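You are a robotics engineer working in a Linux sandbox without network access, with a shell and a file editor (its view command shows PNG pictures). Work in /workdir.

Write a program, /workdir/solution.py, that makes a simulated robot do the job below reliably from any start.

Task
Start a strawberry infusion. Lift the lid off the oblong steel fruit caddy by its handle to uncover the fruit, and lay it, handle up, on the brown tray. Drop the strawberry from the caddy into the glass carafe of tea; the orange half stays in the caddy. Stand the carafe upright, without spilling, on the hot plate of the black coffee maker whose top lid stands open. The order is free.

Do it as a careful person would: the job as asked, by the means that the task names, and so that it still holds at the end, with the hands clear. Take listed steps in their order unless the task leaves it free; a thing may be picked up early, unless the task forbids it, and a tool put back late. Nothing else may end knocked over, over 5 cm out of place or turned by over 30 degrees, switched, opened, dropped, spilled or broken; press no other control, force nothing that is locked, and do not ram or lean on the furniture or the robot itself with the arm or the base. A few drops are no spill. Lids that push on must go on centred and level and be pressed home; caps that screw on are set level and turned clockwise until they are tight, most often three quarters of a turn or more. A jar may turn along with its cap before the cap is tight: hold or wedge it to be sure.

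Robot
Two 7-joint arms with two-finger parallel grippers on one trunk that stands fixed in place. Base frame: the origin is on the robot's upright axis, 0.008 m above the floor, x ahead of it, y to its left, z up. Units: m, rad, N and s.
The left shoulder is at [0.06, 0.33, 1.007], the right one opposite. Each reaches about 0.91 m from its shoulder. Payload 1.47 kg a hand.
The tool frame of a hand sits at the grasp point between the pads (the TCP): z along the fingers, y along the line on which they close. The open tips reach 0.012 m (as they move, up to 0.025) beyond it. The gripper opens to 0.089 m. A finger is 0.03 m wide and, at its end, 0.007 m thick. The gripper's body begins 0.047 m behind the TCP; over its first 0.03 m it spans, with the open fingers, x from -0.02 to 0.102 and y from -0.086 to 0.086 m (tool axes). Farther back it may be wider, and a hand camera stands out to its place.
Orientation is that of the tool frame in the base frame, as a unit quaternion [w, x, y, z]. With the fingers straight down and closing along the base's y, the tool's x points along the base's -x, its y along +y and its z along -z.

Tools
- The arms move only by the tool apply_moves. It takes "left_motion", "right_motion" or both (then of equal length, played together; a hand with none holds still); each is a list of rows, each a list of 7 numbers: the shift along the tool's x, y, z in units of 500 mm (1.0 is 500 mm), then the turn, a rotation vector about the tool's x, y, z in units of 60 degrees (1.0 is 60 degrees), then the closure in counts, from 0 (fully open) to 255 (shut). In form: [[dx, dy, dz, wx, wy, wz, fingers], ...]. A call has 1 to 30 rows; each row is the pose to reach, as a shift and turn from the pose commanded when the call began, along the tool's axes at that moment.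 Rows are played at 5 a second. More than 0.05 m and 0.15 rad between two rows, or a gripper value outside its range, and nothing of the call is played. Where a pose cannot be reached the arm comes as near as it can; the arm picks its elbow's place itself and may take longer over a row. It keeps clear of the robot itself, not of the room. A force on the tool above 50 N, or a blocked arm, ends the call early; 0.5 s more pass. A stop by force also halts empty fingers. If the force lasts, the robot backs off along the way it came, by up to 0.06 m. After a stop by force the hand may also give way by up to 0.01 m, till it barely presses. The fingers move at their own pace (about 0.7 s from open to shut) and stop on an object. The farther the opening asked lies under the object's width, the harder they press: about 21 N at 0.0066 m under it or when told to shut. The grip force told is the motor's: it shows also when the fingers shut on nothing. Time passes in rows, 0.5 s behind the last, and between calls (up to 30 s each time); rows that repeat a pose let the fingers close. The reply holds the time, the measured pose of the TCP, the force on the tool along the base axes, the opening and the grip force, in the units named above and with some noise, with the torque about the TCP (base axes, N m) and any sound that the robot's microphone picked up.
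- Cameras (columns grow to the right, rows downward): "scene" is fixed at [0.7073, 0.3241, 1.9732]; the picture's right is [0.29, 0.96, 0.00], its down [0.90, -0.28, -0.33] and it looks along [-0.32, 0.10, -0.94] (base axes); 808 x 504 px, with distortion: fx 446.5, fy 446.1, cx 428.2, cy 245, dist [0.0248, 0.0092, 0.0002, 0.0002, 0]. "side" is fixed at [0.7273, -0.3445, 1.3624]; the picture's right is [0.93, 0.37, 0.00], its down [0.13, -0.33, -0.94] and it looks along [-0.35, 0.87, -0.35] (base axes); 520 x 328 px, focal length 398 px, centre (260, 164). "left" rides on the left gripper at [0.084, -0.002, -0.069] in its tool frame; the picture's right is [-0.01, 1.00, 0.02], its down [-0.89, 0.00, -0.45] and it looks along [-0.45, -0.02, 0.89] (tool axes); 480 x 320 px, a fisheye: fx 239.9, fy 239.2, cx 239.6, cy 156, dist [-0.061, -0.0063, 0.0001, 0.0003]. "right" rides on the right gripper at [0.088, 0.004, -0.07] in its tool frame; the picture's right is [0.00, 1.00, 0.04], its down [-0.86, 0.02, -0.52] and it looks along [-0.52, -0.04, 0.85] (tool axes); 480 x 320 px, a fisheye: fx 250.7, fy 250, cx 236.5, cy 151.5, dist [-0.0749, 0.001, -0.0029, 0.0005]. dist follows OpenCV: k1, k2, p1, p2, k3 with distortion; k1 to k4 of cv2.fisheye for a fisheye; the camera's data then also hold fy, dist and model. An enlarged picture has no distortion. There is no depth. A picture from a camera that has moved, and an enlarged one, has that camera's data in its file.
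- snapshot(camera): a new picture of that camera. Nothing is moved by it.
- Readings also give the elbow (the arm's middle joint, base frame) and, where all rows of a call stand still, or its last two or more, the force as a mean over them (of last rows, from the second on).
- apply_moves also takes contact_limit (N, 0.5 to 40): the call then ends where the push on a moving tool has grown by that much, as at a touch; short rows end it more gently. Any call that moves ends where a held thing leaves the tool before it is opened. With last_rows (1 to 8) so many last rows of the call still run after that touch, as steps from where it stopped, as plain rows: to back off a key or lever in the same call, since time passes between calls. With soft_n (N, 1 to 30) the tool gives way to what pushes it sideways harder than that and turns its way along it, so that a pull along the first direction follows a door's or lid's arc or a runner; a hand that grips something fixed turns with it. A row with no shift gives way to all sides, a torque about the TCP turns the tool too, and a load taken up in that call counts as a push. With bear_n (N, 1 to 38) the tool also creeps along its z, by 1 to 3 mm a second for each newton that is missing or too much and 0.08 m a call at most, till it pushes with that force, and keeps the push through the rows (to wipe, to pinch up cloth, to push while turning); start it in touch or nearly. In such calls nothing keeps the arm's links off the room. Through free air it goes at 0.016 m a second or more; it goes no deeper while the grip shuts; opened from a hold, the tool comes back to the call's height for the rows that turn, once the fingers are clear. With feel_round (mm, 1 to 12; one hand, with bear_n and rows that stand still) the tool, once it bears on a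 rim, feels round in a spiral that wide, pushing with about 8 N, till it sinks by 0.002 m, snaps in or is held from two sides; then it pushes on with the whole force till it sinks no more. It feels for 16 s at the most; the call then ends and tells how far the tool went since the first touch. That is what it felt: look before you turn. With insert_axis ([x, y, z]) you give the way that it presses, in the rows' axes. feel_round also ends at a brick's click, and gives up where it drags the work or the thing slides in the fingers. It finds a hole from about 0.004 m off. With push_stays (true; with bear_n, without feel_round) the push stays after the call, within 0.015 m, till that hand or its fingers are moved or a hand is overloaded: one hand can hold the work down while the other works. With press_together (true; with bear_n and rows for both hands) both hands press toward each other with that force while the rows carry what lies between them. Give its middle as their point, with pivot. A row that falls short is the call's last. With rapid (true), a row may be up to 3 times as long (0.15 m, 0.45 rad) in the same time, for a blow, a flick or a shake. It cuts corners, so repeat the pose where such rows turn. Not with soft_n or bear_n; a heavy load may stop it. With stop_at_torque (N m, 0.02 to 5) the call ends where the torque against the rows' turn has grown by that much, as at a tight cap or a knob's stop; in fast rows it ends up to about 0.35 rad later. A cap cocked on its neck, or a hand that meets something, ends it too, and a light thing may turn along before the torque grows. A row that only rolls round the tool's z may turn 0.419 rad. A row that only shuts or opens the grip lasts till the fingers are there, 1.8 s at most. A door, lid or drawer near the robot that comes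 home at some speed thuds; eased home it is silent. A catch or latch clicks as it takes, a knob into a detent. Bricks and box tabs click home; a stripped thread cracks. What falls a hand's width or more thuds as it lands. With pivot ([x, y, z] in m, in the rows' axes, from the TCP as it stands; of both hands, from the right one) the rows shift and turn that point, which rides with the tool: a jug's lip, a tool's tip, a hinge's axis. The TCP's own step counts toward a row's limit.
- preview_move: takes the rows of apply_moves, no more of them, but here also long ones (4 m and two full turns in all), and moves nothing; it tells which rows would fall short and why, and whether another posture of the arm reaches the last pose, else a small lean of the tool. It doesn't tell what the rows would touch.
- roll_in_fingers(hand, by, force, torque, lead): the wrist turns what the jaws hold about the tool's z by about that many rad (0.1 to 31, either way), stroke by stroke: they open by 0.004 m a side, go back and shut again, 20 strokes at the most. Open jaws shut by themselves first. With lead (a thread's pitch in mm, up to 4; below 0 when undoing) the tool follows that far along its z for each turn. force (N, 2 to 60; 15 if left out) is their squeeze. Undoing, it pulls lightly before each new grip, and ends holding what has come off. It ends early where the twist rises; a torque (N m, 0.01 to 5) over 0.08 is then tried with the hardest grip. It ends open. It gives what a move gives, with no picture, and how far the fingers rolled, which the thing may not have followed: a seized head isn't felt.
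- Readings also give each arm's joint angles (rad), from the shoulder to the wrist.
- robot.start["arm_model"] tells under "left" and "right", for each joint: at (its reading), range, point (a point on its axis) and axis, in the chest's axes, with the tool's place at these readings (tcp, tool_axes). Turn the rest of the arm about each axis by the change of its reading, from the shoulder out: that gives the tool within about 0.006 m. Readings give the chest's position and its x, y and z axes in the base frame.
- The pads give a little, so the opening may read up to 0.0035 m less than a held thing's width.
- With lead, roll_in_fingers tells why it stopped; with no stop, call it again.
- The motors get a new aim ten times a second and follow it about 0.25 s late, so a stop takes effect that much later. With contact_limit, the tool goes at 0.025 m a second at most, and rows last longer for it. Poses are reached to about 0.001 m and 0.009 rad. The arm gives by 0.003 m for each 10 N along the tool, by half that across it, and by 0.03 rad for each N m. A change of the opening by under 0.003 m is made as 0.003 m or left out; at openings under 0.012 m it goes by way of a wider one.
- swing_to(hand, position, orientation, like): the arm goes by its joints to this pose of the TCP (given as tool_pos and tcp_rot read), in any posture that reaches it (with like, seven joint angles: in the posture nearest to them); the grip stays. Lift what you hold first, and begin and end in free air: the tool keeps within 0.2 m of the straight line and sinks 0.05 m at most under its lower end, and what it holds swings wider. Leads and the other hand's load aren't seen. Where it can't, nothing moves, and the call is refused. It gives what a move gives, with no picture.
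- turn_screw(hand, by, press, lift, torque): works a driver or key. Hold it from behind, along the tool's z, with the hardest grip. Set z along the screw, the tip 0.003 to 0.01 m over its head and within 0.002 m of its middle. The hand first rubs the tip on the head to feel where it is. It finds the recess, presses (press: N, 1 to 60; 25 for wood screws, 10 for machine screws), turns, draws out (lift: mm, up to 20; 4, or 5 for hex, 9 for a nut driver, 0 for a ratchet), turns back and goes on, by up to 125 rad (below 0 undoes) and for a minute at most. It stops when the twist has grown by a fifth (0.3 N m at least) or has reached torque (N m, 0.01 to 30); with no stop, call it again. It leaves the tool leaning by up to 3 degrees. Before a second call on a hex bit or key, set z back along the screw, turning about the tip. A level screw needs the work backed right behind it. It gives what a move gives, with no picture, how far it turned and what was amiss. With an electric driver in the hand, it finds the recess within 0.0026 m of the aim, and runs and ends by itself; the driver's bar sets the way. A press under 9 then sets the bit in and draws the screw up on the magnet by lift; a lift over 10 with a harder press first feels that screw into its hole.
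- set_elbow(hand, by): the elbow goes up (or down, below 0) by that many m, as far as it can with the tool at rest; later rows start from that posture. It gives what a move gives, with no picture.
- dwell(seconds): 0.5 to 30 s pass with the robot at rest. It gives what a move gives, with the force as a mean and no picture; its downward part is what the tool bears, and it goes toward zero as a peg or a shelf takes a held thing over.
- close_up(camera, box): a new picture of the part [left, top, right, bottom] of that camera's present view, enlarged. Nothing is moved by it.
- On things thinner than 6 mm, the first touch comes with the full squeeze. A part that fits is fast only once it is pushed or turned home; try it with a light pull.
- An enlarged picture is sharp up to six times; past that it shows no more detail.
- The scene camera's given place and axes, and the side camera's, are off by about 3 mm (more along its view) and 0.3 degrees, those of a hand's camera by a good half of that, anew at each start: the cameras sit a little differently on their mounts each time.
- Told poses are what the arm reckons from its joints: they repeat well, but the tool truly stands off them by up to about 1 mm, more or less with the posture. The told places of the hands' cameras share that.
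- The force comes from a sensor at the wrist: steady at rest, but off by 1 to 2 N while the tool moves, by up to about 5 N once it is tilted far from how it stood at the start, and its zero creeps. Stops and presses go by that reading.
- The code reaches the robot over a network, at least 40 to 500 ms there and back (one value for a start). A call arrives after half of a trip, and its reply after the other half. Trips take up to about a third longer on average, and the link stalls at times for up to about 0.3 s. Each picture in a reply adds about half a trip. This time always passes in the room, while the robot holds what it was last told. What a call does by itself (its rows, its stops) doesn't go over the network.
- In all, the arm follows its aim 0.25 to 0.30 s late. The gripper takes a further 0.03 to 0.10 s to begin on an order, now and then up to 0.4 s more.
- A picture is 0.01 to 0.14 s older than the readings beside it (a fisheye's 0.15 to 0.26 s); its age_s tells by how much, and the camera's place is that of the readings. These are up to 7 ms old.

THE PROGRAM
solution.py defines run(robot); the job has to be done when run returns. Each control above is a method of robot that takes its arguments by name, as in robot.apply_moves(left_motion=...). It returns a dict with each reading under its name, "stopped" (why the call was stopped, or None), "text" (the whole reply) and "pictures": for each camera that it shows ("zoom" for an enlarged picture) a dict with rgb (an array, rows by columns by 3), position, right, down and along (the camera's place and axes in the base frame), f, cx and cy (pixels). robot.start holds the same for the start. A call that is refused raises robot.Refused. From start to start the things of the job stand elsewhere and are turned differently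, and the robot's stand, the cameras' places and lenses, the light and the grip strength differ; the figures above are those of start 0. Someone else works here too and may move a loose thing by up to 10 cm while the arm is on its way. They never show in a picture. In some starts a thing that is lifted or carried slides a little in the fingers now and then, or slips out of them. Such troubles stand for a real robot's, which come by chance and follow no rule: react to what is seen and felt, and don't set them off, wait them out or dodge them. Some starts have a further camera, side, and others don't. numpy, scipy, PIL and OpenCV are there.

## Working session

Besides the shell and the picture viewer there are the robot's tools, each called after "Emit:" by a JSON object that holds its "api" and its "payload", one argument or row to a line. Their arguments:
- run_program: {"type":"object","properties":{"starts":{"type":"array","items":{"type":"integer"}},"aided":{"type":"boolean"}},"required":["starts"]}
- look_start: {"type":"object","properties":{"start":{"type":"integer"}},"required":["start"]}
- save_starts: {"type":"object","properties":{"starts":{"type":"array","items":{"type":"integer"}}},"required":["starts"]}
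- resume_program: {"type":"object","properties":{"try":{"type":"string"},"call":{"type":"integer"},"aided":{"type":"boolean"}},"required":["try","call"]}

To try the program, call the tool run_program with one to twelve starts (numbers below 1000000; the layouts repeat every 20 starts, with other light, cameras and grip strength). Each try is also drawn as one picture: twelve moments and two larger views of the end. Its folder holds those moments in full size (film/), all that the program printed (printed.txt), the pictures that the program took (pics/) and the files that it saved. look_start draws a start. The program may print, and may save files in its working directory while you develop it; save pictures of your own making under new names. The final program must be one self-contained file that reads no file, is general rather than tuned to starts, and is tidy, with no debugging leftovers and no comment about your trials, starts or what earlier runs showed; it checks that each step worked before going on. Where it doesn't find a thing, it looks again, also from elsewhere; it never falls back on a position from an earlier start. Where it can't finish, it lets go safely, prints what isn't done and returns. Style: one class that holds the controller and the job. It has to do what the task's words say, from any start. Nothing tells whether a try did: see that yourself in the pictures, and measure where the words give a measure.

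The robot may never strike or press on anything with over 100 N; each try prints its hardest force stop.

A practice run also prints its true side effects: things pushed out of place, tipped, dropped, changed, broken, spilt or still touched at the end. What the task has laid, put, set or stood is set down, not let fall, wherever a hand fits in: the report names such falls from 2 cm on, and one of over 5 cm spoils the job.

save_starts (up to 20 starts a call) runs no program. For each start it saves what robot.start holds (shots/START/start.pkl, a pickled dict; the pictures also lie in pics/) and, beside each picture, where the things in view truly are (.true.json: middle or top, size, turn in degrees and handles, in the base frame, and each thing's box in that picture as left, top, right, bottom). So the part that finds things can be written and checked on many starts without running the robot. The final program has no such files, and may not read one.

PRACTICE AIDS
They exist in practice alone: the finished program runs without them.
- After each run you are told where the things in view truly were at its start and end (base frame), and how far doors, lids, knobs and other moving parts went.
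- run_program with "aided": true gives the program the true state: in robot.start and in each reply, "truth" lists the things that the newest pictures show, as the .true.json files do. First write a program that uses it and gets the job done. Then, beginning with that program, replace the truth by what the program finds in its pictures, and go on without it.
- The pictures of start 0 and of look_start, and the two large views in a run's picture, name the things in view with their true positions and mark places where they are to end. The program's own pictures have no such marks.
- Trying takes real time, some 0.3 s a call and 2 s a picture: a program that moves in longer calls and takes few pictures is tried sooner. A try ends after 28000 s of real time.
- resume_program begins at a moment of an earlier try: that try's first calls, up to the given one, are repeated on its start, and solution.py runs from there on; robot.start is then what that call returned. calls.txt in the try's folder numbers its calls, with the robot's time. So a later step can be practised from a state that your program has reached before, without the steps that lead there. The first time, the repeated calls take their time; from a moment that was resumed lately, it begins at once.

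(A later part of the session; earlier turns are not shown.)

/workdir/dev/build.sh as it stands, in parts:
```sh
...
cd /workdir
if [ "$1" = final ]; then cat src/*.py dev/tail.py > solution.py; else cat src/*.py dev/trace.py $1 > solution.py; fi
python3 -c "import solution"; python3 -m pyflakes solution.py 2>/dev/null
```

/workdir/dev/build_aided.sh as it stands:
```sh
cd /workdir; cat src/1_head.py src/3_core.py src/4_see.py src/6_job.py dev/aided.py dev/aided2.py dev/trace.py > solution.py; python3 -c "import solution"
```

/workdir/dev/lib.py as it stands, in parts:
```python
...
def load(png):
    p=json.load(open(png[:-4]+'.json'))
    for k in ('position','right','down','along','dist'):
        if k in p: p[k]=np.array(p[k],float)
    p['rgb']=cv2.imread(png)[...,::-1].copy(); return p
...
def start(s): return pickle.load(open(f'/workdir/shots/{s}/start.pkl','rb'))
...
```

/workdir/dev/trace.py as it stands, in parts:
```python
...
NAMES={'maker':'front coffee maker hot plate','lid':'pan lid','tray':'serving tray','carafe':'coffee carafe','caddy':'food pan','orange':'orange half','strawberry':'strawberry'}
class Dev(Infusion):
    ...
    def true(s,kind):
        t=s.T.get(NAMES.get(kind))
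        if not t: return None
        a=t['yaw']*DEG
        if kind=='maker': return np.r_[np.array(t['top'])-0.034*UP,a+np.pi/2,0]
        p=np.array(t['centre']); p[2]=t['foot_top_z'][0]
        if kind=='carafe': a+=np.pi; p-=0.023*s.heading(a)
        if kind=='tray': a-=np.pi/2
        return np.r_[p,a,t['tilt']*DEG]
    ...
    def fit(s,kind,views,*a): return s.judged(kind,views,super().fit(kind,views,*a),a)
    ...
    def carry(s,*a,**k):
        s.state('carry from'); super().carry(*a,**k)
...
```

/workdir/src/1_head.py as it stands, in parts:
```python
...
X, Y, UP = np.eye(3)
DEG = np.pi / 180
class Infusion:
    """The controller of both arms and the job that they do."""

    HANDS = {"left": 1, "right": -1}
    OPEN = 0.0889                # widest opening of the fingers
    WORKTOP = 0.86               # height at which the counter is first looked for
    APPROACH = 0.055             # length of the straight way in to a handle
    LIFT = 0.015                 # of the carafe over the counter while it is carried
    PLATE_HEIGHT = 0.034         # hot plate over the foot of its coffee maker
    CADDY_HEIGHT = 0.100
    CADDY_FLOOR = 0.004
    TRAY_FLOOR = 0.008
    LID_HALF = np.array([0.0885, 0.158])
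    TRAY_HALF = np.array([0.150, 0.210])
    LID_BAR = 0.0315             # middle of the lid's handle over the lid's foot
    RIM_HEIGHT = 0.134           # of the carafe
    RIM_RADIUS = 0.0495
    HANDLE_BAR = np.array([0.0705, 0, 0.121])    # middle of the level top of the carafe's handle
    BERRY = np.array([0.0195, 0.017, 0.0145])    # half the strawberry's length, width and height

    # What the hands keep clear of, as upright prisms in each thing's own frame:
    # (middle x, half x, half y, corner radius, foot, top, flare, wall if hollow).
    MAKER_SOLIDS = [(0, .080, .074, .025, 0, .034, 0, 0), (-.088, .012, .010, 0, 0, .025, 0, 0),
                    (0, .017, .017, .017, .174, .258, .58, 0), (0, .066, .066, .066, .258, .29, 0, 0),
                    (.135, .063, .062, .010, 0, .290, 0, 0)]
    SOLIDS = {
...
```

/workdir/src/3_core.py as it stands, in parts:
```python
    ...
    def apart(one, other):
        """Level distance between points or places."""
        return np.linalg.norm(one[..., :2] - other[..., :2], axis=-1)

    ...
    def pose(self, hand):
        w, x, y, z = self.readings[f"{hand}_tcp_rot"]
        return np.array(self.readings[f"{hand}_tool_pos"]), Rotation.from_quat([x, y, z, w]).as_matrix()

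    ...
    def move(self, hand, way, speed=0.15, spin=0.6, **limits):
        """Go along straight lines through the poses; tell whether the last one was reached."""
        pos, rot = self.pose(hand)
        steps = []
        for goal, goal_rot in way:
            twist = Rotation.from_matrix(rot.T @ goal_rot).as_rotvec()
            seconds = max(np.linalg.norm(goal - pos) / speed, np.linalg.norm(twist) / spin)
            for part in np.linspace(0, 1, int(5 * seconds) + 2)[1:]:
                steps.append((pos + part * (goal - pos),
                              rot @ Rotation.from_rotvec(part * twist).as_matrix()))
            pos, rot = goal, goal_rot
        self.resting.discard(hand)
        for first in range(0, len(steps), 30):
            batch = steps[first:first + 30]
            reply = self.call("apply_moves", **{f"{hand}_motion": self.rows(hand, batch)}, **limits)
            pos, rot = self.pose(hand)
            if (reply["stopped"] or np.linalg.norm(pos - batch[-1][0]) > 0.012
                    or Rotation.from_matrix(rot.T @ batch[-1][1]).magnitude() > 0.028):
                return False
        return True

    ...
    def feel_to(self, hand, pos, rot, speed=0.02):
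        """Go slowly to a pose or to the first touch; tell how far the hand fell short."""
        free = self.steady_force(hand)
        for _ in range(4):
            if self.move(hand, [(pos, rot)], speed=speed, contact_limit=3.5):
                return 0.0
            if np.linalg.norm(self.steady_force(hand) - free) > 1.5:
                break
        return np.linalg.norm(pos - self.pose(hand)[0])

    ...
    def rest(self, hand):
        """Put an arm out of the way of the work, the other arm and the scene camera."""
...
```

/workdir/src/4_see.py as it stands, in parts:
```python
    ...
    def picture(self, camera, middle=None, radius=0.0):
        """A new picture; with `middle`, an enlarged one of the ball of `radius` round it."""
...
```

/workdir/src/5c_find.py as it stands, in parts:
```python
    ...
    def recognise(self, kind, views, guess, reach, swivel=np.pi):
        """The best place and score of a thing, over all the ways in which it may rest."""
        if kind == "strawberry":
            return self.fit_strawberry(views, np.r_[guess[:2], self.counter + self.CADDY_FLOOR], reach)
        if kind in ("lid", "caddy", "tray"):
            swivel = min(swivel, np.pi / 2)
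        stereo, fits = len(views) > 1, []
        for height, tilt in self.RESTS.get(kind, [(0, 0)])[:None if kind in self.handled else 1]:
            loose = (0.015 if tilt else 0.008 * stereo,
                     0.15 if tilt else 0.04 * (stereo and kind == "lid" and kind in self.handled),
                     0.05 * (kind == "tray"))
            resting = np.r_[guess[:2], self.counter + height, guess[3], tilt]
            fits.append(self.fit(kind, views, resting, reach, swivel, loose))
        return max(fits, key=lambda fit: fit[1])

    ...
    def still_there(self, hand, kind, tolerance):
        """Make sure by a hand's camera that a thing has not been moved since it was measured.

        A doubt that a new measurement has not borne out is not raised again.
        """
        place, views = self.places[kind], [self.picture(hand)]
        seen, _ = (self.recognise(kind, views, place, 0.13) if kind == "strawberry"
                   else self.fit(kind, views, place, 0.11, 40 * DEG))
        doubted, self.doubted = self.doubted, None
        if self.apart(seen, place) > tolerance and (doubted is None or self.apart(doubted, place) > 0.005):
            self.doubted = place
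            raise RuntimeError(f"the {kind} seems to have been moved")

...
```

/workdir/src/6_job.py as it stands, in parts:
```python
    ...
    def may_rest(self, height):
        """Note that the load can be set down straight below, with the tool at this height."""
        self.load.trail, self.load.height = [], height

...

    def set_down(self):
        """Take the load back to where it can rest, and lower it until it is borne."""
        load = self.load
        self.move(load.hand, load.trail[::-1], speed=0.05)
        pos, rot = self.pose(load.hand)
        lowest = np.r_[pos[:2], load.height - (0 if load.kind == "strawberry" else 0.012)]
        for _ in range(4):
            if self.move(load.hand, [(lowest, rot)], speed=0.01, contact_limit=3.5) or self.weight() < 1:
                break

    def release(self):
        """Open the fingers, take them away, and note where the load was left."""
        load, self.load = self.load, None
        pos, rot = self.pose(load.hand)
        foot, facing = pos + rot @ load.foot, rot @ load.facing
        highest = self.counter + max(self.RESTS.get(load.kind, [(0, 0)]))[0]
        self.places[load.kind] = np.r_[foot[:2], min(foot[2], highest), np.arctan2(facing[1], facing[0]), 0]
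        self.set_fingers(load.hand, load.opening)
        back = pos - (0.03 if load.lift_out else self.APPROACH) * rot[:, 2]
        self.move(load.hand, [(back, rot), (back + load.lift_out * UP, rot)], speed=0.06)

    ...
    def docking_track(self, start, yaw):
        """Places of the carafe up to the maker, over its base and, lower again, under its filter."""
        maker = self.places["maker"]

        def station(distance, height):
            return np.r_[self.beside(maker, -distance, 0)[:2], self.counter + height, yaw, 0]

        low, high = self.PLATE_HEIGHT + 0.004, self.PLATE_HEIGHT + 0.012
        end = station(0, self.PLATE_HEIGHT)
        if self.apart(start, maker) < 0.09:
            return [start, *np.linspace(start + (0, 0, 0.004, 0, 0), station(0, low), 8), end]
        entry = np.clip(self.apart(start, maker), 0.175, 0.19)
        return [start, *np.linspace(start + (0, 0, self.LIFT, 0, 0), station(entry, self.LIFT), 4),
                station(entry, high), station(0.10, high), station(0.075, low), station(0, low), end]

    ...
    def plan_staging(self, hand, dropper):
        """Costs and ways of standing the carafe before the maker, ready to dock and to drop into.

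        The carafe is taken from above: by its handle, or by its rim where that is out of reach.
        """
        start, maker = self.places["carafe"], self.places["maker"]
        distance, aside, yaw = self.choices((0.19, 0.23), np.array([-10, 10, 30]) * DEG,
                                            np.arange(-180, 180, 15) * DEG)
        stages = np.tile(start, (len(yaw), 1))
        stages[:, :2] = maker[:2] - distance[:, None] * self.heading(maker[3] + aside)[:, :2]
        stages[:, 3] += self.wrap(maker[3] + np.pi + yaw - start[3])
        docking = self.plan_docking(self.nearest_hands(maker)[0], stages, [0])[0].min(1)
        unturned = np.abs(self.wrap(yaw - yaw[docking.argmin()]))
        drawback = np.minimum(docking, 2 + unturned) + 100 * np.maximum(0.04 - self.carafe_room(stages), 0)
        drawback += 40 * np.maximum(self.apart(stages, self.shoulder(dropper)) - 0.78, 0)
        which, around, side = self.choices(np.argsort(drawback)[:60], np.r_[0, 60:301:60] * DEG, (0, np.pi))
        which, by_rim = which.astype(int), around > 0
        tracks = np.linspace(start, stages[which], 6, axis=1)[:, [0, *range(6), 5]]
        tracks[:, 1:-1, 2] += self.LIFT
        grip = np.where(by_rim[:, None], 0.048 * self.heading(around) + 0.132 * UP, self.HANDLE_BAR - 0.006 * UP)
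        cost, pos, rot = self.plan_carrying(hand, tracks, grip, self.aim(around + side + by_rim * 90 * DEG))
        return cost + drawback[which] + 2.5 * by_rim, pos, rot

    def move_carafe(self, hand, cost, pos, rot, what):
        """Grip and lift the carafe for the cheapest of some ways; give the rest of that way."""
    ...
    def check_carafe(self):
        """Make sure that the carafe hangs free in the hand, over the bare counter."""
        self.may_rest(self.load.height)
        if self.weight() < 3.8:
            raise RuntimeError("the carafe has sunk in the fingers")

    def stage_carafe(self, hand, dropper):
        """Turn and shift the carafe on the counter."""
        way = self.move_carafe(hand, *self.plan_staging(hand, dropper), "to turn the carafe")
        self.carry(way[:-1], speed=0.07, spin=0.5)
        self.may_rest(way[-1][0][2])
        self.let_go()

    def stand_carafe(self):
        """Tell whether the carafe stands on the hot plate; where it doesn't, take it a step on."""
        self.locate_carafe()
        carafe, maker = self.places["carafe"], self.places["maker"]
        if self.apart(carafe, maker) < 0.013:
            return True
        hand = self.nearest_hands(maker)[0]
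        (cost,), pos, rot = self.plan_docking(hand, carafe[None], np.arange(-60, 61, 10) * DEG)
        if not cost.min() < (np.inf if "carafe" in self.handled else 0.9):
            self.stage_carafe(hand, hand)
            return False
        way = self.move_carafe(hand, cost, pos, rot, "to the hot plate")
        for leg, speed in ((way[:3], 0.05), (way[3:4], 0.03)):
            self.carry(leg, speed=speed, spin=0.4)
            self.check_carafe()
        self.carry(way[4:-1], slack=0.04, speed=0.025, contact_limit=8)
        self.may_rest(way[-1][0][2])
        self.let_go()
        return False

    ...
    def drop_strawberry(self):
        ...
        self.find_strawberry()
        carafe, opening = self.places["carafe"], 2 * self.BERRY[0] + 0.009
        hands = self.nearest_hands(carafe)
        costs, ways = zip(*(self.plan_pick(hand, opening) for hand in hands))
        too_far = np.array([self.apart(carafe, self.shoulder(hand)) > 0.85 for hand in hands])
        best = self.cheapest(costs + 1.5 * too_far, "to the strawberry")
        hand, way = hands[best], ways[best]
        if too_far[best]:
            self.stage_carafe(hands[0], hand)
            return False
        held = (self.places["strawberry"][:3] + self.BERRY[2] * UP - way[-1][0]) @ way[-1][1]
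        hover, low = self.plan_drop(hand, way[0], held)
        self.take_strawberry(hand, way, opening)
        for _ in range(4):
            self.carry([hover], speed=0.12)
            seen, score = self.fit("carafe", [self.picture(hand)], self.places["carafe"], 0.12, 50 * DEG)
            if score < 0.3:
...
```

```bash
cd /workdir; cat > dev/sub.py <<'E'
def sub(f,*pairs):
    p='/workdir/'+f; s=open(p).read()
    for a,b in zip(pairs[::2],pairs[1::2]):
        assert s.count(a)==1,(f,s.count(a),a); s=s.replace(a,b)
    open(p,'w').write(s)
E
cd dev; python3 - <<'E'
from sub import sub
sub('src/1_head.py',"LIFT = 0.015  ","LIFT = 0.018  ","np.array([0.0705, 0, 0.121])    #","np.array([0.072, 0, 0.1215])    #")
sub('src/3_core.py',"""            if (reply["stopped"] or np.linalg.norm(pos - batch[-1][0]) > 0.012
                    or Rotation.from_matrix(rot.T @ batch[-1][1]).magnitude() > 0.028):""",
"""            askew = Rotation.from_matrix(rot.T @ batch[-1][1]).magnitude() > (0.07 if self.load else 0.028)
            if reply["stopped"] or askew or np.linalg.norm(pos - batch[-1][0]) > 0.012:""")
sub('src/5c_find.py','''        seen, _ = (self.recognise(kind, views, place, 0.13) if kind == "strawberry"
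                   else self.fit(kind, views, place, 0.11, 40 * DEG))
''','''        if kind == "strawberry":
            seen, _ = self.recognise(kind, views, place, 0.13)
        elif kind == "carafe" and abs(self.pose(hand)[1][2, 2]) < 0.5:
            seen, _ = self.fit("handle", views, place, 0.05, 0)
        else:
            seen, _ = self.fit(kind, views, place, 0.11, 40 * DEG)
''')
sub('src/6_job.py','''        for _ in range(4):
            if self.move(load.hand, [(lowest, rot)], speed=0.01, contact_limit=3.5) or self.weight() < 1:
                break
''','''        weight = abs(self.weight())
        for _ in range(4):
            arrived = self.move(load.hand, [(lowest, rot)], speed=0.01, contact_limit=2.5 + min(weight, 6))
            weight = self.weight()
            if arrived or weight < 1:
                break
''','''    def set_down(self):''','''    def load_place(self):
        """Where the load is, if it lies in the fingers as it was taken."""
        pos, rot = self.pose(self.load.hand)
        facing = rot @ self.load.facing
        return np.r_[pos + rot @ self.load.foot, np.arctan2(facing[1], facing[0]), 0]

    def set_down(self):''','''        load, self.load = self.load, None
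        pos, rot = self.pose(load.hand)
        foot, facing = pos + rot @ load.foot, rot @ load.facing
        highest = self.counter + max(self.RESTS.get(load.kind, [(0, 0)]))[0]
        self.places[load.kind] = np.r_[foot[:2], min(foot[2], highest), np.arctan2(facing[1], facing[0]), 0]
''','''        load, place = self.load, self.load_place()
        place[2] = min(place[2], self.counter + max(self.RESTS.get(load.kind, [(0, 0)]))[0])
        self.load, self.places[load.kind] = None, place
        pos, rot = self.pose(load.hand)
''',"self.PLATE_HEIGHT + 0.004, self.PLATE_HEIGHT + 0.012","self.PLATE_HEIGHT + 0.005, self.PLATE_HEIGHT + 0.017",
"station(0.10, high), station(0.075, low)","station(0.092, high), station(0.074, low)",
"self.HANDLE_BAR - 0.006 * UP)","self.HANDLE_BAR - (0.002, 0, 0.006))",
'''        """Make sure that the carafe hangs free in the hand, over the bare counter."""
        self.may_rest(self.load.height)
        if self.weight() < 3.8:''','''        """Make sure that the lifted carafe hangs free in the hand, over a spot where it may rest."""
        self.may_rest(self.load.height)
        if self.pose(self.load.hand)[0][2] > self.load.height + 0.01 and self.weight() < 3.6:''',
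'''    def stage_carafe(self, hand, dropper):
        """Turn and shift the carafe on the counter."""
        way = self.move_carafe(hand, *self.plan_staging(hand, dropper), "to turn the carafe")
''','''    def stage_carafe(self, hand, plan):
        """Turn and shift the carafe on the counter."""
        way = self.move_carafe(hand, *plan, "to turn the carafe")
''','''        if not cost.min() < (np.inf if "carafe" in self.handled else 0.9):
            self.stage_carafe(hand, hand)
            return False
''','''        if cost.min() > 0.6 and self.apart(carafe, maker) > 0.09:
            staging = self.plan_staging(hand, hand)
            if staging[0].min() + 0.3 < cost.min():
                self.stage_carafe(hand, staging)
                return False
''','''        self.carry(way[4:-1], slack=0.04, speed=0.025, contact_limit=8)
''','''        held = self.load_place()
        seen, score = self.fit("handle", [self.picture(hand)], held, 0.02, 0)
        slide = (seen - held)[:3] * (score > 0.6 and 0.009 < self.apart(seen, held) < 0.03)
        self.carry([(pos - slide, rot) for pos, rot in way[4:-1]], slack=0.04, speed=0.025, contact_limit=8)
''',"self.stage_carafe(hands[0], hand)","self.stage_carafe(hands[0], self.plan_staging(hands[0], hand))")
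sub('dev/trace.py',"""        t=s.T.get(NAMES.get(kind))""","""        kind={'handle':'carafe'}.get(kind,kind); t=s.T.get(NAMES.get(kind))""")
E
sh build.sh
```

```text
(no output)
```

Emit:
{"api": "run_program", "payload": {
  "starts": [38,46,27,31,34],
  "aided": true
}}

```text
start 38: the program ran to its end; ended at 300 s after 171 calls; force stops 0; side effects: none; picture: runs/019_start38/film.png
truly, at the start (base frame, m): pan lid middle [0.604, -0.146, 0.97], turned 11.0 degrees; serving tray middle [0.906, -0.187, 0.863], turned 87.0 degrees; coffee carafe middle [0.675, 0.148, 0.921], turned -170.0 degrees; front coffee maker hot plate top [0.891, 0.21, 0.887], turned -100.0 degrees; food pan middle [0.61, -0.143, 0.903], turned 12.0 degrees
truly, at the end (base frame, m): pan lid middle [0.866, -0.185, 0.88], turned -4.0 degrees; serving tray middle [0.906, -0.187, 0.863], turned 87.0 degrees; strawberry middle [0.893, 0.215, 0.906], turned 132.0 degrees; coffee carafe middle [0.897, 0.235, 0.955], turned -110.0 degrees; front coffee maker hot plate top [0.891, 0.21, 0.887], turned -100.0 degrees
truly, parts that move: front coffee maker switch turns from 0 (shut) to 44 (open) degrees: -0 at the start, -0 to -0 on the way, -0 at the end; middle coffee maker lid turns from 0 (shut) to 100 (open) degrees: -0 at the start, -0 to -0 on the way, -0 at the end; middle coffee maker switch turns from 0 (shut) to 44 (open) degrees: -0 at the start, -0 to -0 on the way, -0 at the end; front coffee maker lid turns from 0 (shut) to 100 (open) degrees: 100 at the start, 100 to 100 on the way, 100 at the end; microwave door turns from 0 (shut) to 95 (open) degrees: 0 at the start, 0 to 0 on the way, 0 at the end; microwave counter left sliding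 door slides from 0 (shut) to 354 (open) mm: 0 at the start, 0 to 0 on the way, 0 at the end; back coffee maker switch turns from 0 (shut) to 44 (open) degrees: -0 at the start, -0 to -0 on the way, -0 at the end; back coffee maker lid turns from 0 (shut) to 100 (open) degrees: -0 at the start, -0 to -0 on the way, -0 at the end
The infusion is started.

start 46: the program ran to its end; ended at 334 s after 199 calls; force stops 0; side effects: none; picture: runs/019_start46/film.png
truly, at the start (base frame, m): pan lid middle [0.448, 0.414, 0.972], turned 62.0 degrees; serving tray middle [0.706, 0.622, 0.865], turned 141.0 degrees; coffee carafe middle [0.054, 0.724, 0.923], turned 163.0 degrees; front coffee maker hot plate top [0.367, 0.846, 0.889], turned -48.0 degrees; food pan middle [0.457, 0.416, 0.905], turned 63.0 degrees
truly, at the end (base frame, m): pan lid middle [0.708, 0.616, 0.883], turned 51.0 degrees; serving tray middle [0.706, 0.622, 0.865], turned 141.0 degrees; strawberry middle [0.387, 0.83, 0.91], turned 71.0 degrees; coffee carafe middle [0.359, 0.821, 0.957], turned 72.0 degrees; front coffee maker hot plate top [0.367, 0.846, 0.889], turned -48.0 degrees
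truly, parts that move: middle coffee maker switch turns from 0 (shut) to 44 (open) degrees: -0 at the start, -0 to -0 on the way, -0 at the end; middle coffee maker lid turns from 0 (shut) to 100 (open) degrees: -0 at the start, -0 to -0 on the way, -0 at the end; front coffee maker switch turns from 0 (shut) to 44 (open) degrees: -0 at the start, -0 to -0 on the way, -0 at the end; front coffee maker lid turns from 0 (shut) to 100 (open) degrees: 100 at the start, 100 to 100 on the way, 100 at the end; microwave door turns from 0 (shut) to 95 (open) degrees: 0 at the start, 0 to 0 on the way, 0 at the end; microwave counter left sliding door slides from 0 (shut) to 354 (open) mm: 0 at the start, 0 to 0 on the way, 0 at the end
The infusion is started.

start 27: the program ran to its end; ended at 352 s after 210 calls; force stops 0; side effects: strawberry broken; picture: runs/019_start27/film.png
truly, at the start (base frame, m): pan lid middle [0.604, -0.122, 0.977], turned -9.0 degrees; serving tray middle [0.914, -0.195, 0.869], turned 88.0 degrees; coffee carafe middle [0.672, 0.191, 0.927], turned -25.0 degrees; front coffee maker hot plate top [0.886, 0.205, 0.894], turned -100.0 degrees
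truly, at the end (base frame, m): pan lid middle [0.889, -0.198, 0.887], turned -2.0 degrees; serving tray middle [0.914, -0.195, 0.869], turned 88.0 degrees; strawberry middle [0.874, 0.22, 0.915], turned 32.0 degrees; coffee carafe middle [0.86, 0.194, 0.961], turned 29.0 degrees; front coffee maker hot plate top [0.886, 0.205, 0.894], turned -100.0 degrees
truly, parts that move: front coffee maker switch turns from 0 (shut) to 44 (open) degrees: -0 at the start, -0 to -0 on the way, -0 at the end; middle coffee maker lid turns from 0 (shut) to 100 (open) degrees: -0 at the start, -0 to -0 on the way, -0 at the end; middle coffee maker switch turns from 0 (shut) to 44 (open) degrees: -0 at the start, -0 to -0 on the way, -0 at the end; front coffee maker lid turns from 0 (shut) to 100 (open) degrees: 100 at the start, 100 to 100 on the way, 100 at the end; microwave door turns from 0 (shut) to 95 (open) degrees: 0 at the start, 0 to 0 on the way, 0 at the end; microwave counter left sliding door slides from 0 (shut) to 354 (open) mm: 0 at the start, 0 to 0 on the way, 0 at the end
The infusion is started.

start 31: the program ran to its end; ended at 319 s after 199 calls; force stops 0; side effects: none; picture: runs/019_start31/film.png
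truly, at the start (base frame, m): pan lid middle [0.589, -0.157, 0.985], turned -14.0 degrees; serving tray middle [0.877, -0.195, 0.878], turned 87.0 degrees; coffee carafe middle [0.611, 0.256, 0.936], turned -157.0 degrees; front coffee maker hot plate top [0.874, 0.205, 0.902], turned -102.0 degrees; food pan middle [0.586, -0.155, 0.918], turned -13.0 degrees
truly, at the end (base frame, m): pan lid middle [0.876, -0.196, 0.896], turned -4.0 degrees; serving tray middle [0.877, -0.195, 0.878], turned 87.0 degrees; strawberry middle [0.905, 0.202, 0.922], turned 138.0 degrees; coffee carafe middle [0.86, 0.226, 0.97], turned -56.0 degrees; front coffee maker hot plate top [0.874, 0.205, 0.902], turned -102.0 degrees
truly, parts that move: front coffee maker switch turns from 0 (shut) to 44 (open) degrees: -0 at the start, -0 to -0 on the way, -0 at the end; middle coffee maker lid turns from 0 (shut) to 100 (open) degrees: -0 at the start, -0 to -0 on the way, -0 at the end; middle coffee maker switch turns from 0 (shut) to 44 (open) degrees: -0 at the start, -0 to -0 on the way, -0 at the end; front coffee maker lid turns from 0 (shut) to 100 (open) degrees: 100 at the start, 100 to 100 on the way, 100 at the end; microwave door turns from 0 (shut) to 95 (open) degrees: 0 at the start, 0 to 0 on the way, 0 at the end; microwave counter left sliding door slides from 0 (shut) to 354 (open) mm: 0 at the start, 0 to 0 on the way, 0 at the end
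The infusion is started.

start 34: the program ran to its end; ended at 339 s after 227 calls; force stops 0; side effects: none; picture: runs/019_start34/film.png
truly, at the start (base frame, m): pan lid middle [0.494, 0.434, 0.987], turned 45.0 degrees; serving tray middle [0.717, 0.634, 0.878], turned 136.0 degrees; coffee carafe middle [0.164, 0.694, 0.937], turned -112.0 degrees; front coffee maker hot plate top [0.369, 0.861, 0.904], turned -48.0 degrees
truly, at the end (base frame, m): pan lid middle [0.717, 0.633, 0.896], turned 47.0 degrees; serving tray middle [0.717, 0.634, 0.878], turned 136.0 degrees; strawberry middle [0.391, 0.887, 0.92], turned -100.0 degrees; coffee carafe middle [0.35, 0.88, 0.971], turned -51.0 degrees; front coffee maker hot plate top [0.369, 0.861, 0.904], turned -48.0 degrees
truly, parts that move: front coffee maker switch turns from 0 (shut) to 44 (open) degrees: -0 at the start, -0 to -0 on the way, -0 at the end; middle coffee maker lid turns from 0 (shut) to 100 (open) degrees: -0 at the start, -0 to -0 on the way, -0 at the end; middle coffee maker switch turns from 0 (shut) to 44 (open) degrees: -0 at the start, -0 to -0 on the way, -0 at the end; front coffee maker lid turns from 0 (shut) to 100 (open) degrees: 100 at the start, 100 to 100 on the way, 100 at the end; microwave door turns from 0 (shut) to 95 (open) degrees: 0 at the start, 0 to 0 on the way, 0 at the end; microwave counter left sliding door slides from 0 (shut) to 354 (open) mm: 0 at the start, 0 to 0 on the way, 0 at the end
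Trouble: the strawberry slipped out of the fingers.
The infusion is started.
```

```bash
cd /workdir; cat > dev/berry.sh <<'E'
awk '/fit strawberry near/{p=1} p{print} /^release strawberry/{p=0}' $1/trace.txt | sed -E 's/ q \[.*//; s/apply //; s/ +/ /g' | cut -c1-130
E
sh dev/berry.sh runs/019_start27; grep -h "fit strawberry close" runs/019_*/trace.txt; grep -h "fit handle" runs/019_*/trace.txt | sed 's/.*score//'
```

```text
fit strawberry near [ 0.609 -0.048 0.864 -0.122 0. ] score 0.88 err [ 1.8 -1.1 0.4 2. ]
 .169.3 r 26 [ 0.606 -0.058 0.926] F [-0.6, 0.7, -0.2] gap 0.0483 0.1
feel 0.0000
 .176.4 r 28 [ 0.608 -0.052 0.892] F [-0.4, -0.2, 0.7] gap 0.0483 0.6
 STOP stopped in row 25 (right hand): the force on the tool changed by as much as
 .179.1 r 6 [ 0.608 -0.052 0.892] F [-0.5, -0.4, 0.4] gap 0.0483 0.1
 STOP stopped in row 3 (right hand): the force on the tool changed by as much as 
 .182.0 r 6 [ 0.608 -0.051 0.892] F [-0.1, 0.0, 0.5] gap 0.0483 0.0
 STOP stopped in row 4 (right hand): the force on the tool changed by as much as 
 .184.6 r 6 [ 0.608 -0.051 0.892] F [-0.6, -0.2, 0.6] gap 0.0486 0.7
 STOP stopped in row 3 (right hand): the force on the tool changed by as much as 
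feel 0.0087
 .186.9 r 1 [ 0.608 -0.051 0.895] F [-0.4, -0.2, -0.1] gap 0.0483 0.1
 .187.9 r 1 [ 0.608 -0.052 0.896] F [-0.3, 0.0, 0.3] gap 0.0483 0.0
 .190.3 r 2 [ 0.608 -0.051 0.896] F [-0.3, 0.3, 0.1] gap 0.039 0.0
 .191.7 r 2 [ 0.608 -0.051 0.896] F [-0.3, 0.1, 0.0] gap 0.0381 0.1
 .193.1 r 2 [ 0.608 -0.051 0.896] F [-0.4, 0.0, 0.1] gap 0.0368 0.1
 .194.5 r 2 [ 0.608 -0.051 0.896] F [-0.3, 0.0, 0.2] gap 0.0349 0.1
 .196.3 r 2 [ 0.608 -0.051 0.895] F [-0.5, 0.2, -0.2] gap 0.0333 0.6
 STOP stopped in row 2 (right hand): the held thing left the tool; the commanded 
 .197.9 r 2 [ 0.608 -0.051 0.895] F [-0.6, 0.1, 0.1] gap 0.0333 0.2
 .199.3 r 2 [ 0.608 -0.051 0.896] F [-0.6, 0.5, 1.6] gap 0.0307 8.9
carry from strawberry gap 0.0307 grip 8.9 tcp [ 2.3 -6.1 31.6] tilt 1 z 4 off [-232. -295.]
 .200.0 r 1 [ 0.607 -0.052 0.895] F [-0.3, 0.3, -0.2] gap 0.0314 1.1
 STOP stopped in row 1 (right hand): the held thing left the tool; the commanded 
 .201.1 r 1 [ 0.607 -0.051 0.896] F [-0.3, 0.5, 0.5] gap 0.0294 5.6
 .202.1 r 1 [ 0.607 -0.052 0.896] F [-0.3, 0.2, -0.1] gap 0.0294 5.4
carry from strawberry gap 0.0294 grip 5.4 tcp [ 1.7 -6.6 32. ] tilt 0 z 4 off [-232. -295.]
 .203.1 r 1 [ 0.609 -0.051 0.899] F [-0.7, 0.3, 0.0] gap 0.0294 4.8
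carry from strawberry gap 0.0294 grip 4.8 tcp [ 1.7 -6.7 32.4] tilt 0 z 7 off [-232. -294.]
 .204.0 r 1 [ 0.608 -0.052 0.903] F [-0.3, 0.2, -0.1] gap 0.0294 4.9
carry from strawberry gap 0.0294 grip 4.9 tcp [ 1.4 -7. 32.4] tilt 0 z 11 off [-231. -295.]
 .207.0 r 11 [ 0.606 -0.057 1.067] F [-0.3, 0.4, -0.7] gap 0.0291 5.1
carry from strawberry gap 0.0291 grip 5.1 tcp [ 2.3 -6.6 31.9] tilt 0 z 175 off [-233. -300.]
 .209.8 r 10 [0.686 0.166 1.075] F [-1.6, 0.4, -0.1] gap 0.0291 4.0
fit carafe near [0.695 0.18 0.86 2.699 0. ] score 0.76 err [-2.1 0.6 0.4 -0.4]
carry from strawberry gap 0.0291 grip 4.3 tcp [ -5. -11. 40.4] tilt 53 z 174 off [-191. -61.]
 .214.5 r 10 [0.686 0.166 1.025] F [-0.6, 0.2, -0.2] gap 0.0291 3.7
release strawberry gap 0.0291 grip 3.7 tcp [ -5.3 -12. 39.9] tilt 53 z 125 off [-191. -60.]
fit strawberry close [ 0.608 -0.05   0.864 -0.022  0.   ] score 0.96 err [ 1.7 -2.5  0.4  7.7]
fit strawberry close [ 0.599 -0.072  0.874 -0.064  0.   ] score 0.95 err [ 1.5 -3.4  1.7 14.3]
fit strawberry close [0.447 0.497 0.874 1.004 0.   ] score 0.93 err [ 1.5 -1.4 -0.3  8.5]
fit strawberry close [0.499 0.431 0.874 0.    0.   ] score 0.00 err [  4.5 242.   24.1 143. ]
fit strawberry close [ 0.355  0.625  0.874 -2.328  0.   ] score 0.84 err [ 3.1  0.4 24.1  9.6]
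fit strawberry close [ 0.356  0.628  0.874 -2.274  0.   ] score 0.91 err [ 0.6 -1.6 24.1 12.7]
fit strawberry close [ 0.59  -0.098  0.858  0.249  0.   ] score 0.96 err [-0.1 -0.4  0.9  6.2]
fit strawberry close [0.413 0.425 0.86  1.139 0.   ] score 0.94 err [ 1.3 -0.8  0.8  6.2]
 0.90 err [-4.1  7.9  0.4 -0.2]
 0.80 err [-2.4  2.9  6.6 -0.4]
 0.87 err [ -5.3 -11.7   0.7   0.2]
 0.82 err [-3.1 -3.   5.6 -0.5]
 0.96 err [-1.6 -1.6  0.3 -0.6]
 0.84 err [-2.5 -1.2  6.  -0.6]
 0.92 err [-2.2 -3.9  1.1  0. ]
 0.78 err [-2.4 -2.7  5.1  0.1]
 0.88 err [-2.7  4.3  0.7 -0. ]
 0.82 err [-1.9  1.9  6.6 -0. ]
```

```bash
cd /workdir; ls runs/019_start27; grep -n -E "^ *1(0[5-9]|1[0-9]|2[0-4])" runs/019_start27/calls.txt | cut -c1-260; for s in 31 34 38 46; do echo == $s; sh dev/berry.sh runs/019_start$s | grep -v "STOP.*force on" | sed -E 's/^ \.[0-9.]* [rl] ([0-9]+) \[ *[^ ]+ +[^ ]+ +([^ ]+) *\] F \[[^,]*, [^,]*, ([^]]*)\] gap/\1 z\2 F\3/; s/carry from strawberry gap//; s/off.*//; s/STOP stopped in//' | cut -c1-70| tr '\n' '|'; echo; done
```

```text
calls.txt
film
film.png
log.pkl
pics
printed.txt
solution.py
trace.txt
105:105 182.0 s apply_moves
106:106 183.3 s dwell
107:107 184.6 s apply_moves
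108:108 185.9 s dwell
109:109 186.9 s apply_moves
110:110 187.9 s apply_moves
111:111 189.2 s dwell
112:112 190.3 s apply_moves
113:113 191.7 s apply_moves
114:114 193.1 s apply_moves
115:115 194.5 s apply_moves
116:116 196.3 s apply_moves
117:117 197.9 s apply_moves
118:118 199.3 s apply_moves
119:119 200.0 s apply_moves
120:120 201.1 s apply_moves
121:121 202.1 s apply_moves
122:122 203.1 s apply_moves
123:123 204.0 s apply_moves
124:124 207.0 s apply_moves
== 31
fit strawberry near [ 0.602 -0.069 0.874 -0.3 0. ] score 0.87 err [ 2.|25 z0.935 F0.3 0.0485 0.1|feel 0.0000|28 z0.9 F0.9 0.0485 0.0|5 z0.9 F1.0 0.0485 0.0|5 z0.9 F0.9 0.0485 0.1|5 z0.9 F0.9 0.0485 0.0|feel 0.0079|1 z0.904 F0.0 0.0485 0.0|1 z0.904 F0.1 0.0485 0.0|2 z0.904 F0.2 0.0384 0.1|2 z0.904 F0.2 0.0376 0.1|2 z0.903 F0.1 0.0369 0.0|2 z0.903 F1.1 0.0344 0.2|2 z0.904 F1.5 0.0333 2.7|2 z0.904 F1.9 0.0333 3.0| 0.0333 grip 3.0 tcp [ 1.9 -6.6 32.9] tilt 4 z 3 |1 z0.905 F0.8 0.0319 0.9|1 z0.906 F2.4 0.03 4.2| 0.03 grip 4.2 tcp [ 2.7 -7.8 39.8] tilt 22 z -2 |1 z0.906 F0.9 0.03 4.4| 0.03 grip 4.4 tcp [ 2. -7.7 39.7] tilt 22 z -2 |1 z0.912 F-0.1 0.03 4.0| 0.03 grip 4.0 tcp [ 2.4 -7.8 40.2] tilt 22 z 4 |11 z1.076 F-0.4 0.0296 3.5| 0.0296 grip 3.5 tcp [ 2.2 -7.6 43.8] tilt 26 z 164 |14 z1.09 F0.6 0.0296 3.3|fit carafe near [0.589 0.247 0.87 0.386 0. ] score 0.60 err [-0.9 0.1 | 0.0296 grip 3.6 tcp [ -3.9 -12.1 42.3] tilt 37 z 179 |11 z1.039 F0.3 0.0296 3.6|release strawberry gap 0.0296 grip 3.6 tcp [ -4.3 -11.4 42.1] tilt 37 |
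== 34
fit strawberry near [0.446 0.498 0.874 0.871 0. ] score 0.88 err [ 1.1|25 z0.935 F0.2 0.0484 0.0|feel 0.0000|28 z0.9 F0.9 0.0484 0.1|6 z0.9 F0.4 0.0484 0.1|6 z0.9 F0.7 0.0484 0.0|6 z0.9 F1.2 0.0484 0.1|feel 0.0090|1 z0.904 F0.3 0.0484 0.1|1 z0.904 F0.1 0.0484 0.0|2 z0.904 F0.1 0.0384 0.0|2 z0.904 F0.2 0.0376 0.0|2 z0.904 F0.1 0.0368 0.1|2 z0.904 F0.3 0.0352 0.8|2 z0.904 F0.2 0.0348 1.7|2 z0.904 F0.4 0.0344 3.2| 0.0344 grip 3.2 tcp [ 0.7 -4.7 30. ] tilt 0 z 4 |1 z0.905 F-0.1 0.0344 2.4| 0.0344 grip 2.4 tcp [ 1.1 -4.8 29.9] tilt 0 z 5 |1 z0.908 F0.0 0.0344 2.5| 0.0344 grip 2.5 tcp [ 1.4 -4.7 29.9] tilt 0 z 8 |1 z0.911 F0.0 0.0344 2.9| 0.0344 grip 2.9 tcp [ 0.9 -4.8 29.8] tilt 0 z 11 |11 z1.076 F-0.4 0.0344 2.4| 0.0344 grip 2.4 tcp [ 1.5 -4.9 29.9] tilt 0 z 176 |15 z1.08 F-0.2 0.0332 0.0|  row 6 (left hand): the held thing left the tool; the commanded p| NOTE heard thud|1 z1.08 F0.0 0.03 0.0|1 z1.08 F0.0 0.0272 0.1|1 z1.08 F0.2 0.024 0.0|1 z1.08 F0.0 0.02 0.0|release strawberry gap 0.02 grip 0.0 tcp [ 52.9 51.6 230.2] tilt 123 z|fit strawberry near [0.357 0.628 0.874 0. 0. ] score 0.94 err [ -0.6 -|26 z0.933 F0.2 0.0484 0.0|feel 0.0000|28 z0.894 F0.7 0.0484 0.2|3 z0.894 F0.0 0.0484 0.1|3 z0.894 F0.7 0.0484 0.0|3 z0.894 F0.7 0.0484 0.3|feel 0.0049|1 z0.898 F0.0 0.0484 0.0|1 z0.896 F-0.1 0.0484 0.1|2 z0.896 F0.1 0.0392 0.0|2 z0.896 F0.0 0.0376 0.0|2 z0.896 F0.1 0.0364 0.0|2 z0.896 F0.0 0.0348 0.2|2 z0.896 F0.0 0.0332 0.0|2 z0.896 F0.1 0.0324 0.2|2 z0.896 F0.3 0.032 2.4|2 z0.896 F0.3 0.0312 4.9| 0.0312 grip 4.9 tcp [-0.2 -1.2 46.2] tilt 123 z -20 |1 z0.899 F-0.2 0.0312 5.0| 0.0312 grip 5.0 tcp [ 0.4 -1.4 46. ] tilt 123 z -17 |1 z0.9 F-0.2 0.0312 4.7| 0.0312 grip 4.7 tcp [ 0.5 -1. 46.5] tilt 123 z -16 |1 z0.905 F-0.1 0.0312 4.4| 0.0312 grip 4.4 tcp [ 0.3 -0.6 46.3] tilt 123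 z -11 |11 z1.072 F-0.3 0.0312 4.8| 0.0312 grip 4.8 tcp [-0.7 -1.1 46.3] tilt 123 z 156 |9 z1.089 F-0.1 0.0308 4.2|fit carafe near [0.153 0.669 0.87 1.178 0. ] score 0.78 err [-4.7 0.7 | 0.0308 grip 3.9 tcp [ 1.6 -1.2 45.9] tilt 123 z 173 |11 z1.038 F-0.1 0.0308 4.2|release strawberry gap 0.0308 grip 4.2 tcp [ 2.4 -1.2 45.6] tilt 121 z|
== 38
fit strawberry near [ 0.59 -0.097 0.858 0.058 0. ] score 0.88 err [ 0.|25 z0.918 F-0.5 0.0476 0.1|feel 0.0000|28 z0.883 F0.3 0.0476 0.1|6 z0.882 F0.3 0.0476 0.6|6 z0.883 F0.2 0.0476 0.0|6 z0.883 F0.1 0.0476 0.2|feel 0.0092|1 z0.887 F-0.3 0.0476 0.0|1 z0.885 F-0.4 0.0476 0.0|2 z0.885 F-0.2 0.0388 0.0|2 z0.885 F-0.3 0.0381 0.1|2 z0.885 F-0.3 0.0364 0.1|2 z0.885 F-0.4 0.0343 0.7|2 z0.885 F-0.5 0.0343 0.0|2 z0.885 F-0.3 0.0333 1.0|2 z0.885 F-0.2 0.0329 1.3|2 z0.885 F-0.3 0.0329 2.0|2 z0.885 F-0.3 0.0318 3.4| 0.0318 grip 3.4 tcp [ 0.7 -4.2 28.5] tilt 0 z 4 |1 z0.887 F-0.5 0.0318 2.8| 0.0318 grip 2.8 tcp [ 0.6 -4.2 28.3] tilt 1 z 6 |1 z0.89 F-0.8 0.0318 2.9| 0.0318 grip 2.9 tcp [ 0.1 -4.2 28.4] tilt 1 z 9 |1 z0.893 F-0.8 0.0318 3.1| 0.0318 grip 3.1 tcp [ 0.2 -4.2 28.4] tilt 1 z 12 |11 z1.057 F-1.2 0.0318 2.9| 0.0318 grip 2.9 tcp [-0. -3.6 28.2] tilt 0 z 176 |11 z1.071 F-1.1 0.0318 2.6|fit carafe near [0.651 0.144 0.854 0.168 0. ] score 0.71 err [-1.5 0.5| 0.0318 grip 3.3 tcp [-4.3 -7.1 36.1] tilt 29 z 182 |11 z1.02 F-1.0 0.0318 3.1|release strawberry gap 0.0318 grip 3.1 tcp [-4.4 -7.3 36.1] tilt 29 z |
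== 46
fit strawberry near [0.413 0.426 0.86 1.09 0. ] score 0.88 err [2.3 0.|25 z0.918 F0.1 0.0484 0.1|feel 0.0000|28 z0.883 F0.2 0.0484 0.0|6 z0.883 F0.6 0.0484 0.1|6 z0.883 F0.5 0.0484 0.1|6 z0.883 F0.4 0.0488 0.1|feel 0.0089|1 z0.887 F-0.4 0.0484 0.1|1 z0.887 F-0.2 0.0484 0.1|2 z0.887 F-0.1 0.0384 0.0|2 z0.887 F0.0 0.0376 0.2|2 z0.887 F0.0 0.036 0.1|2 z0.887 F-0.1 0.0348 0.0|2 z0.887 F0.0 0.0332 0.6|2 z0.887 F-0.1 0.0335 0.6|2 z0.887 F0.1 0.0324 2.5|2 z0.887 F0.0 0.0324 2.3|2 z0.887 F0.2 0.032 4.9| 0.032 grip 4.9 tcp [ 1.6 -0.1 27.8] tilt 0 z 4 |1 z0.888 F-0.3 0.032 4.4| 0.032 grip 4.4 tcp [ 1.9 -0.2 27.9] tilt 0 z 5 |1 z0.891 F-0.4 0.032 4.3| 0.032 grip 4.3 tcp [ 1.8 -0.4 27. ] tilt 0 z 9 |1 z0.894 F-0.3 0.032 4.5| 0.032 grip 4.5 tcp [ 1. -0.2 27.4] tilt 0 z 12 |11 z1.059 F-0.3 0.032 4.0| 0.032 grip 4.0 tcp [ 1.3 0.1 28. ] tilt 0 z 176 |21 z1.073 F-0.4 0.032 4.5|fit carafe near [ 0.031 0.731 0.856 -0.315 0. ] score 0.55 err [-1.2 0| 0.032 grip 4.6 tcp [ 2.4 -0.3 29.1] tilt 5 z 189 |10 z1.024 F-0.3 0.032 4.2|release strawberry gap 0.032 grip 4.2 tcp [ 2.7 -0.4 28.8] tilt 5 z 14|
```

```bash
cd /workdir
cat > dev/e7.py <<'E'
def run(robot):
    h=min(('left','right'),key=lambda h:robot.start[h+'_tool_pos'][2]); out=[]
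    def f(*cs):
        t=f.t; r=robot.apply_moves(**{h+'_motion':[[0]*6+[c] for c in cs]}); r2=robot.dwell(seconds=.5); f.t=r2['time_s']
        out.append('%s ask %.1f gap %.1f %.1f F %.1f %.1f fz %.1f dt %.1f %s'%(cs,88.9*(1-cs[-1]/255),1e3*r[h+'_finger_gap'],1e3*r2[h+'_finger_gap'],r[h+'_gripper_force'],r2[h+'_gripper_force'],r2[h+'_contact_force'][2],r['time_s']-t,r['stopped'] or '')); f.text=r['text']
        return r2[h+'_gripper_force']
    f.t=robot.start['time_s']
    for c in (143,147,151,155,157): f(c-15,c)
    for c in range(159,174):
        for i in range(4): f(c-15,c)
    open('out.txt','w').write('\n'.join(out)+'\n'+f.text)
E
cp dev/e7.py solution.py
```

```text
(no output)
```

Emit:
{"api": "resume_program", "payload": {
  "try": "019_start27",
  "call": 111,
  "aided": true
}}

```text
start 27: the program ran to its end; ended at 364 s after 130 calls; force stops 0; side effects: strawberry broken; picture: runs/020_start27/film.png
truly, at the start (base frame, m): pan lid middle [0.604, -0.122, 0.977], turned -9.0 degrees; serving tray middle [0.914, -0.195, 0.869], turned 88.0 degrees; coffee carafe middle [0.672, 0.191, 0.927], turned -25.0 degrees; front coffee maker hot plate top [0.886, 0.205, 0.894], turned -100.0 degrees
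truly, at the end (base frame, m): pan lid middle [0.89, -0.199, 0.887], turned -2.0 degrees; serving tray middle [0.914, -0.195, 0.869], turned 88.0 degrees; strawberry middle [0.606, -0.045, 0.879], turned -1.0 degrees; coffee carafe middle [0.672, 0.191, 0.927], turned -25.0 degrees; front coffee maker hot plate top [0.886, 0.205, 0.894], turned -100.0 degrees; food pan middle [0.601, -0.126, 0.91], turned -9.0 degrees; orange half middle [0.588, -0.205, 0.881], turned -9.0 degrees; front coffee maker switch middle [0.8, 0.221, 0.874], turned to -0.0 degrees (shut 0.0, open 44.0); front coffee maker middle [0.936, 0.196, 1.004], turned -100.0 degrees; microwave counter left sliding door middle [0.519, -0.229, 0.497], slid to 0.0 (shut 0.0, open 0.354)
truly, parts that move: front coffee maker switch turns from 0 (shut) to 44 (open) degrees: -0 at the start, -0 to -0 on the way, -0 at the end; middle coffee maker lid turns from 0 (shut) to 100 (open) degrees: -0 at the start, -0 to -0 on the way, -0 at the end; middle coffee maker switch turns from 0 (shut) to 44 (open) degrees: -0 at the start, -0 to -0 on the way, -0 at the end; front coffee maker lid turns from 0 (shut) to 100 (open) degrees: 100 at the start, 100 to 100 on the way, 100 at the end; microwave door turns from 0 (shut) to 95 (open) degrees: 0 at the start, 0 to 0 on the way, 0 at the end; microwave counter left sliding door slides from 0 (shut) to 354 (open) mm: 0 at the start, 0 to 0 on the way, 0 at the end
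```

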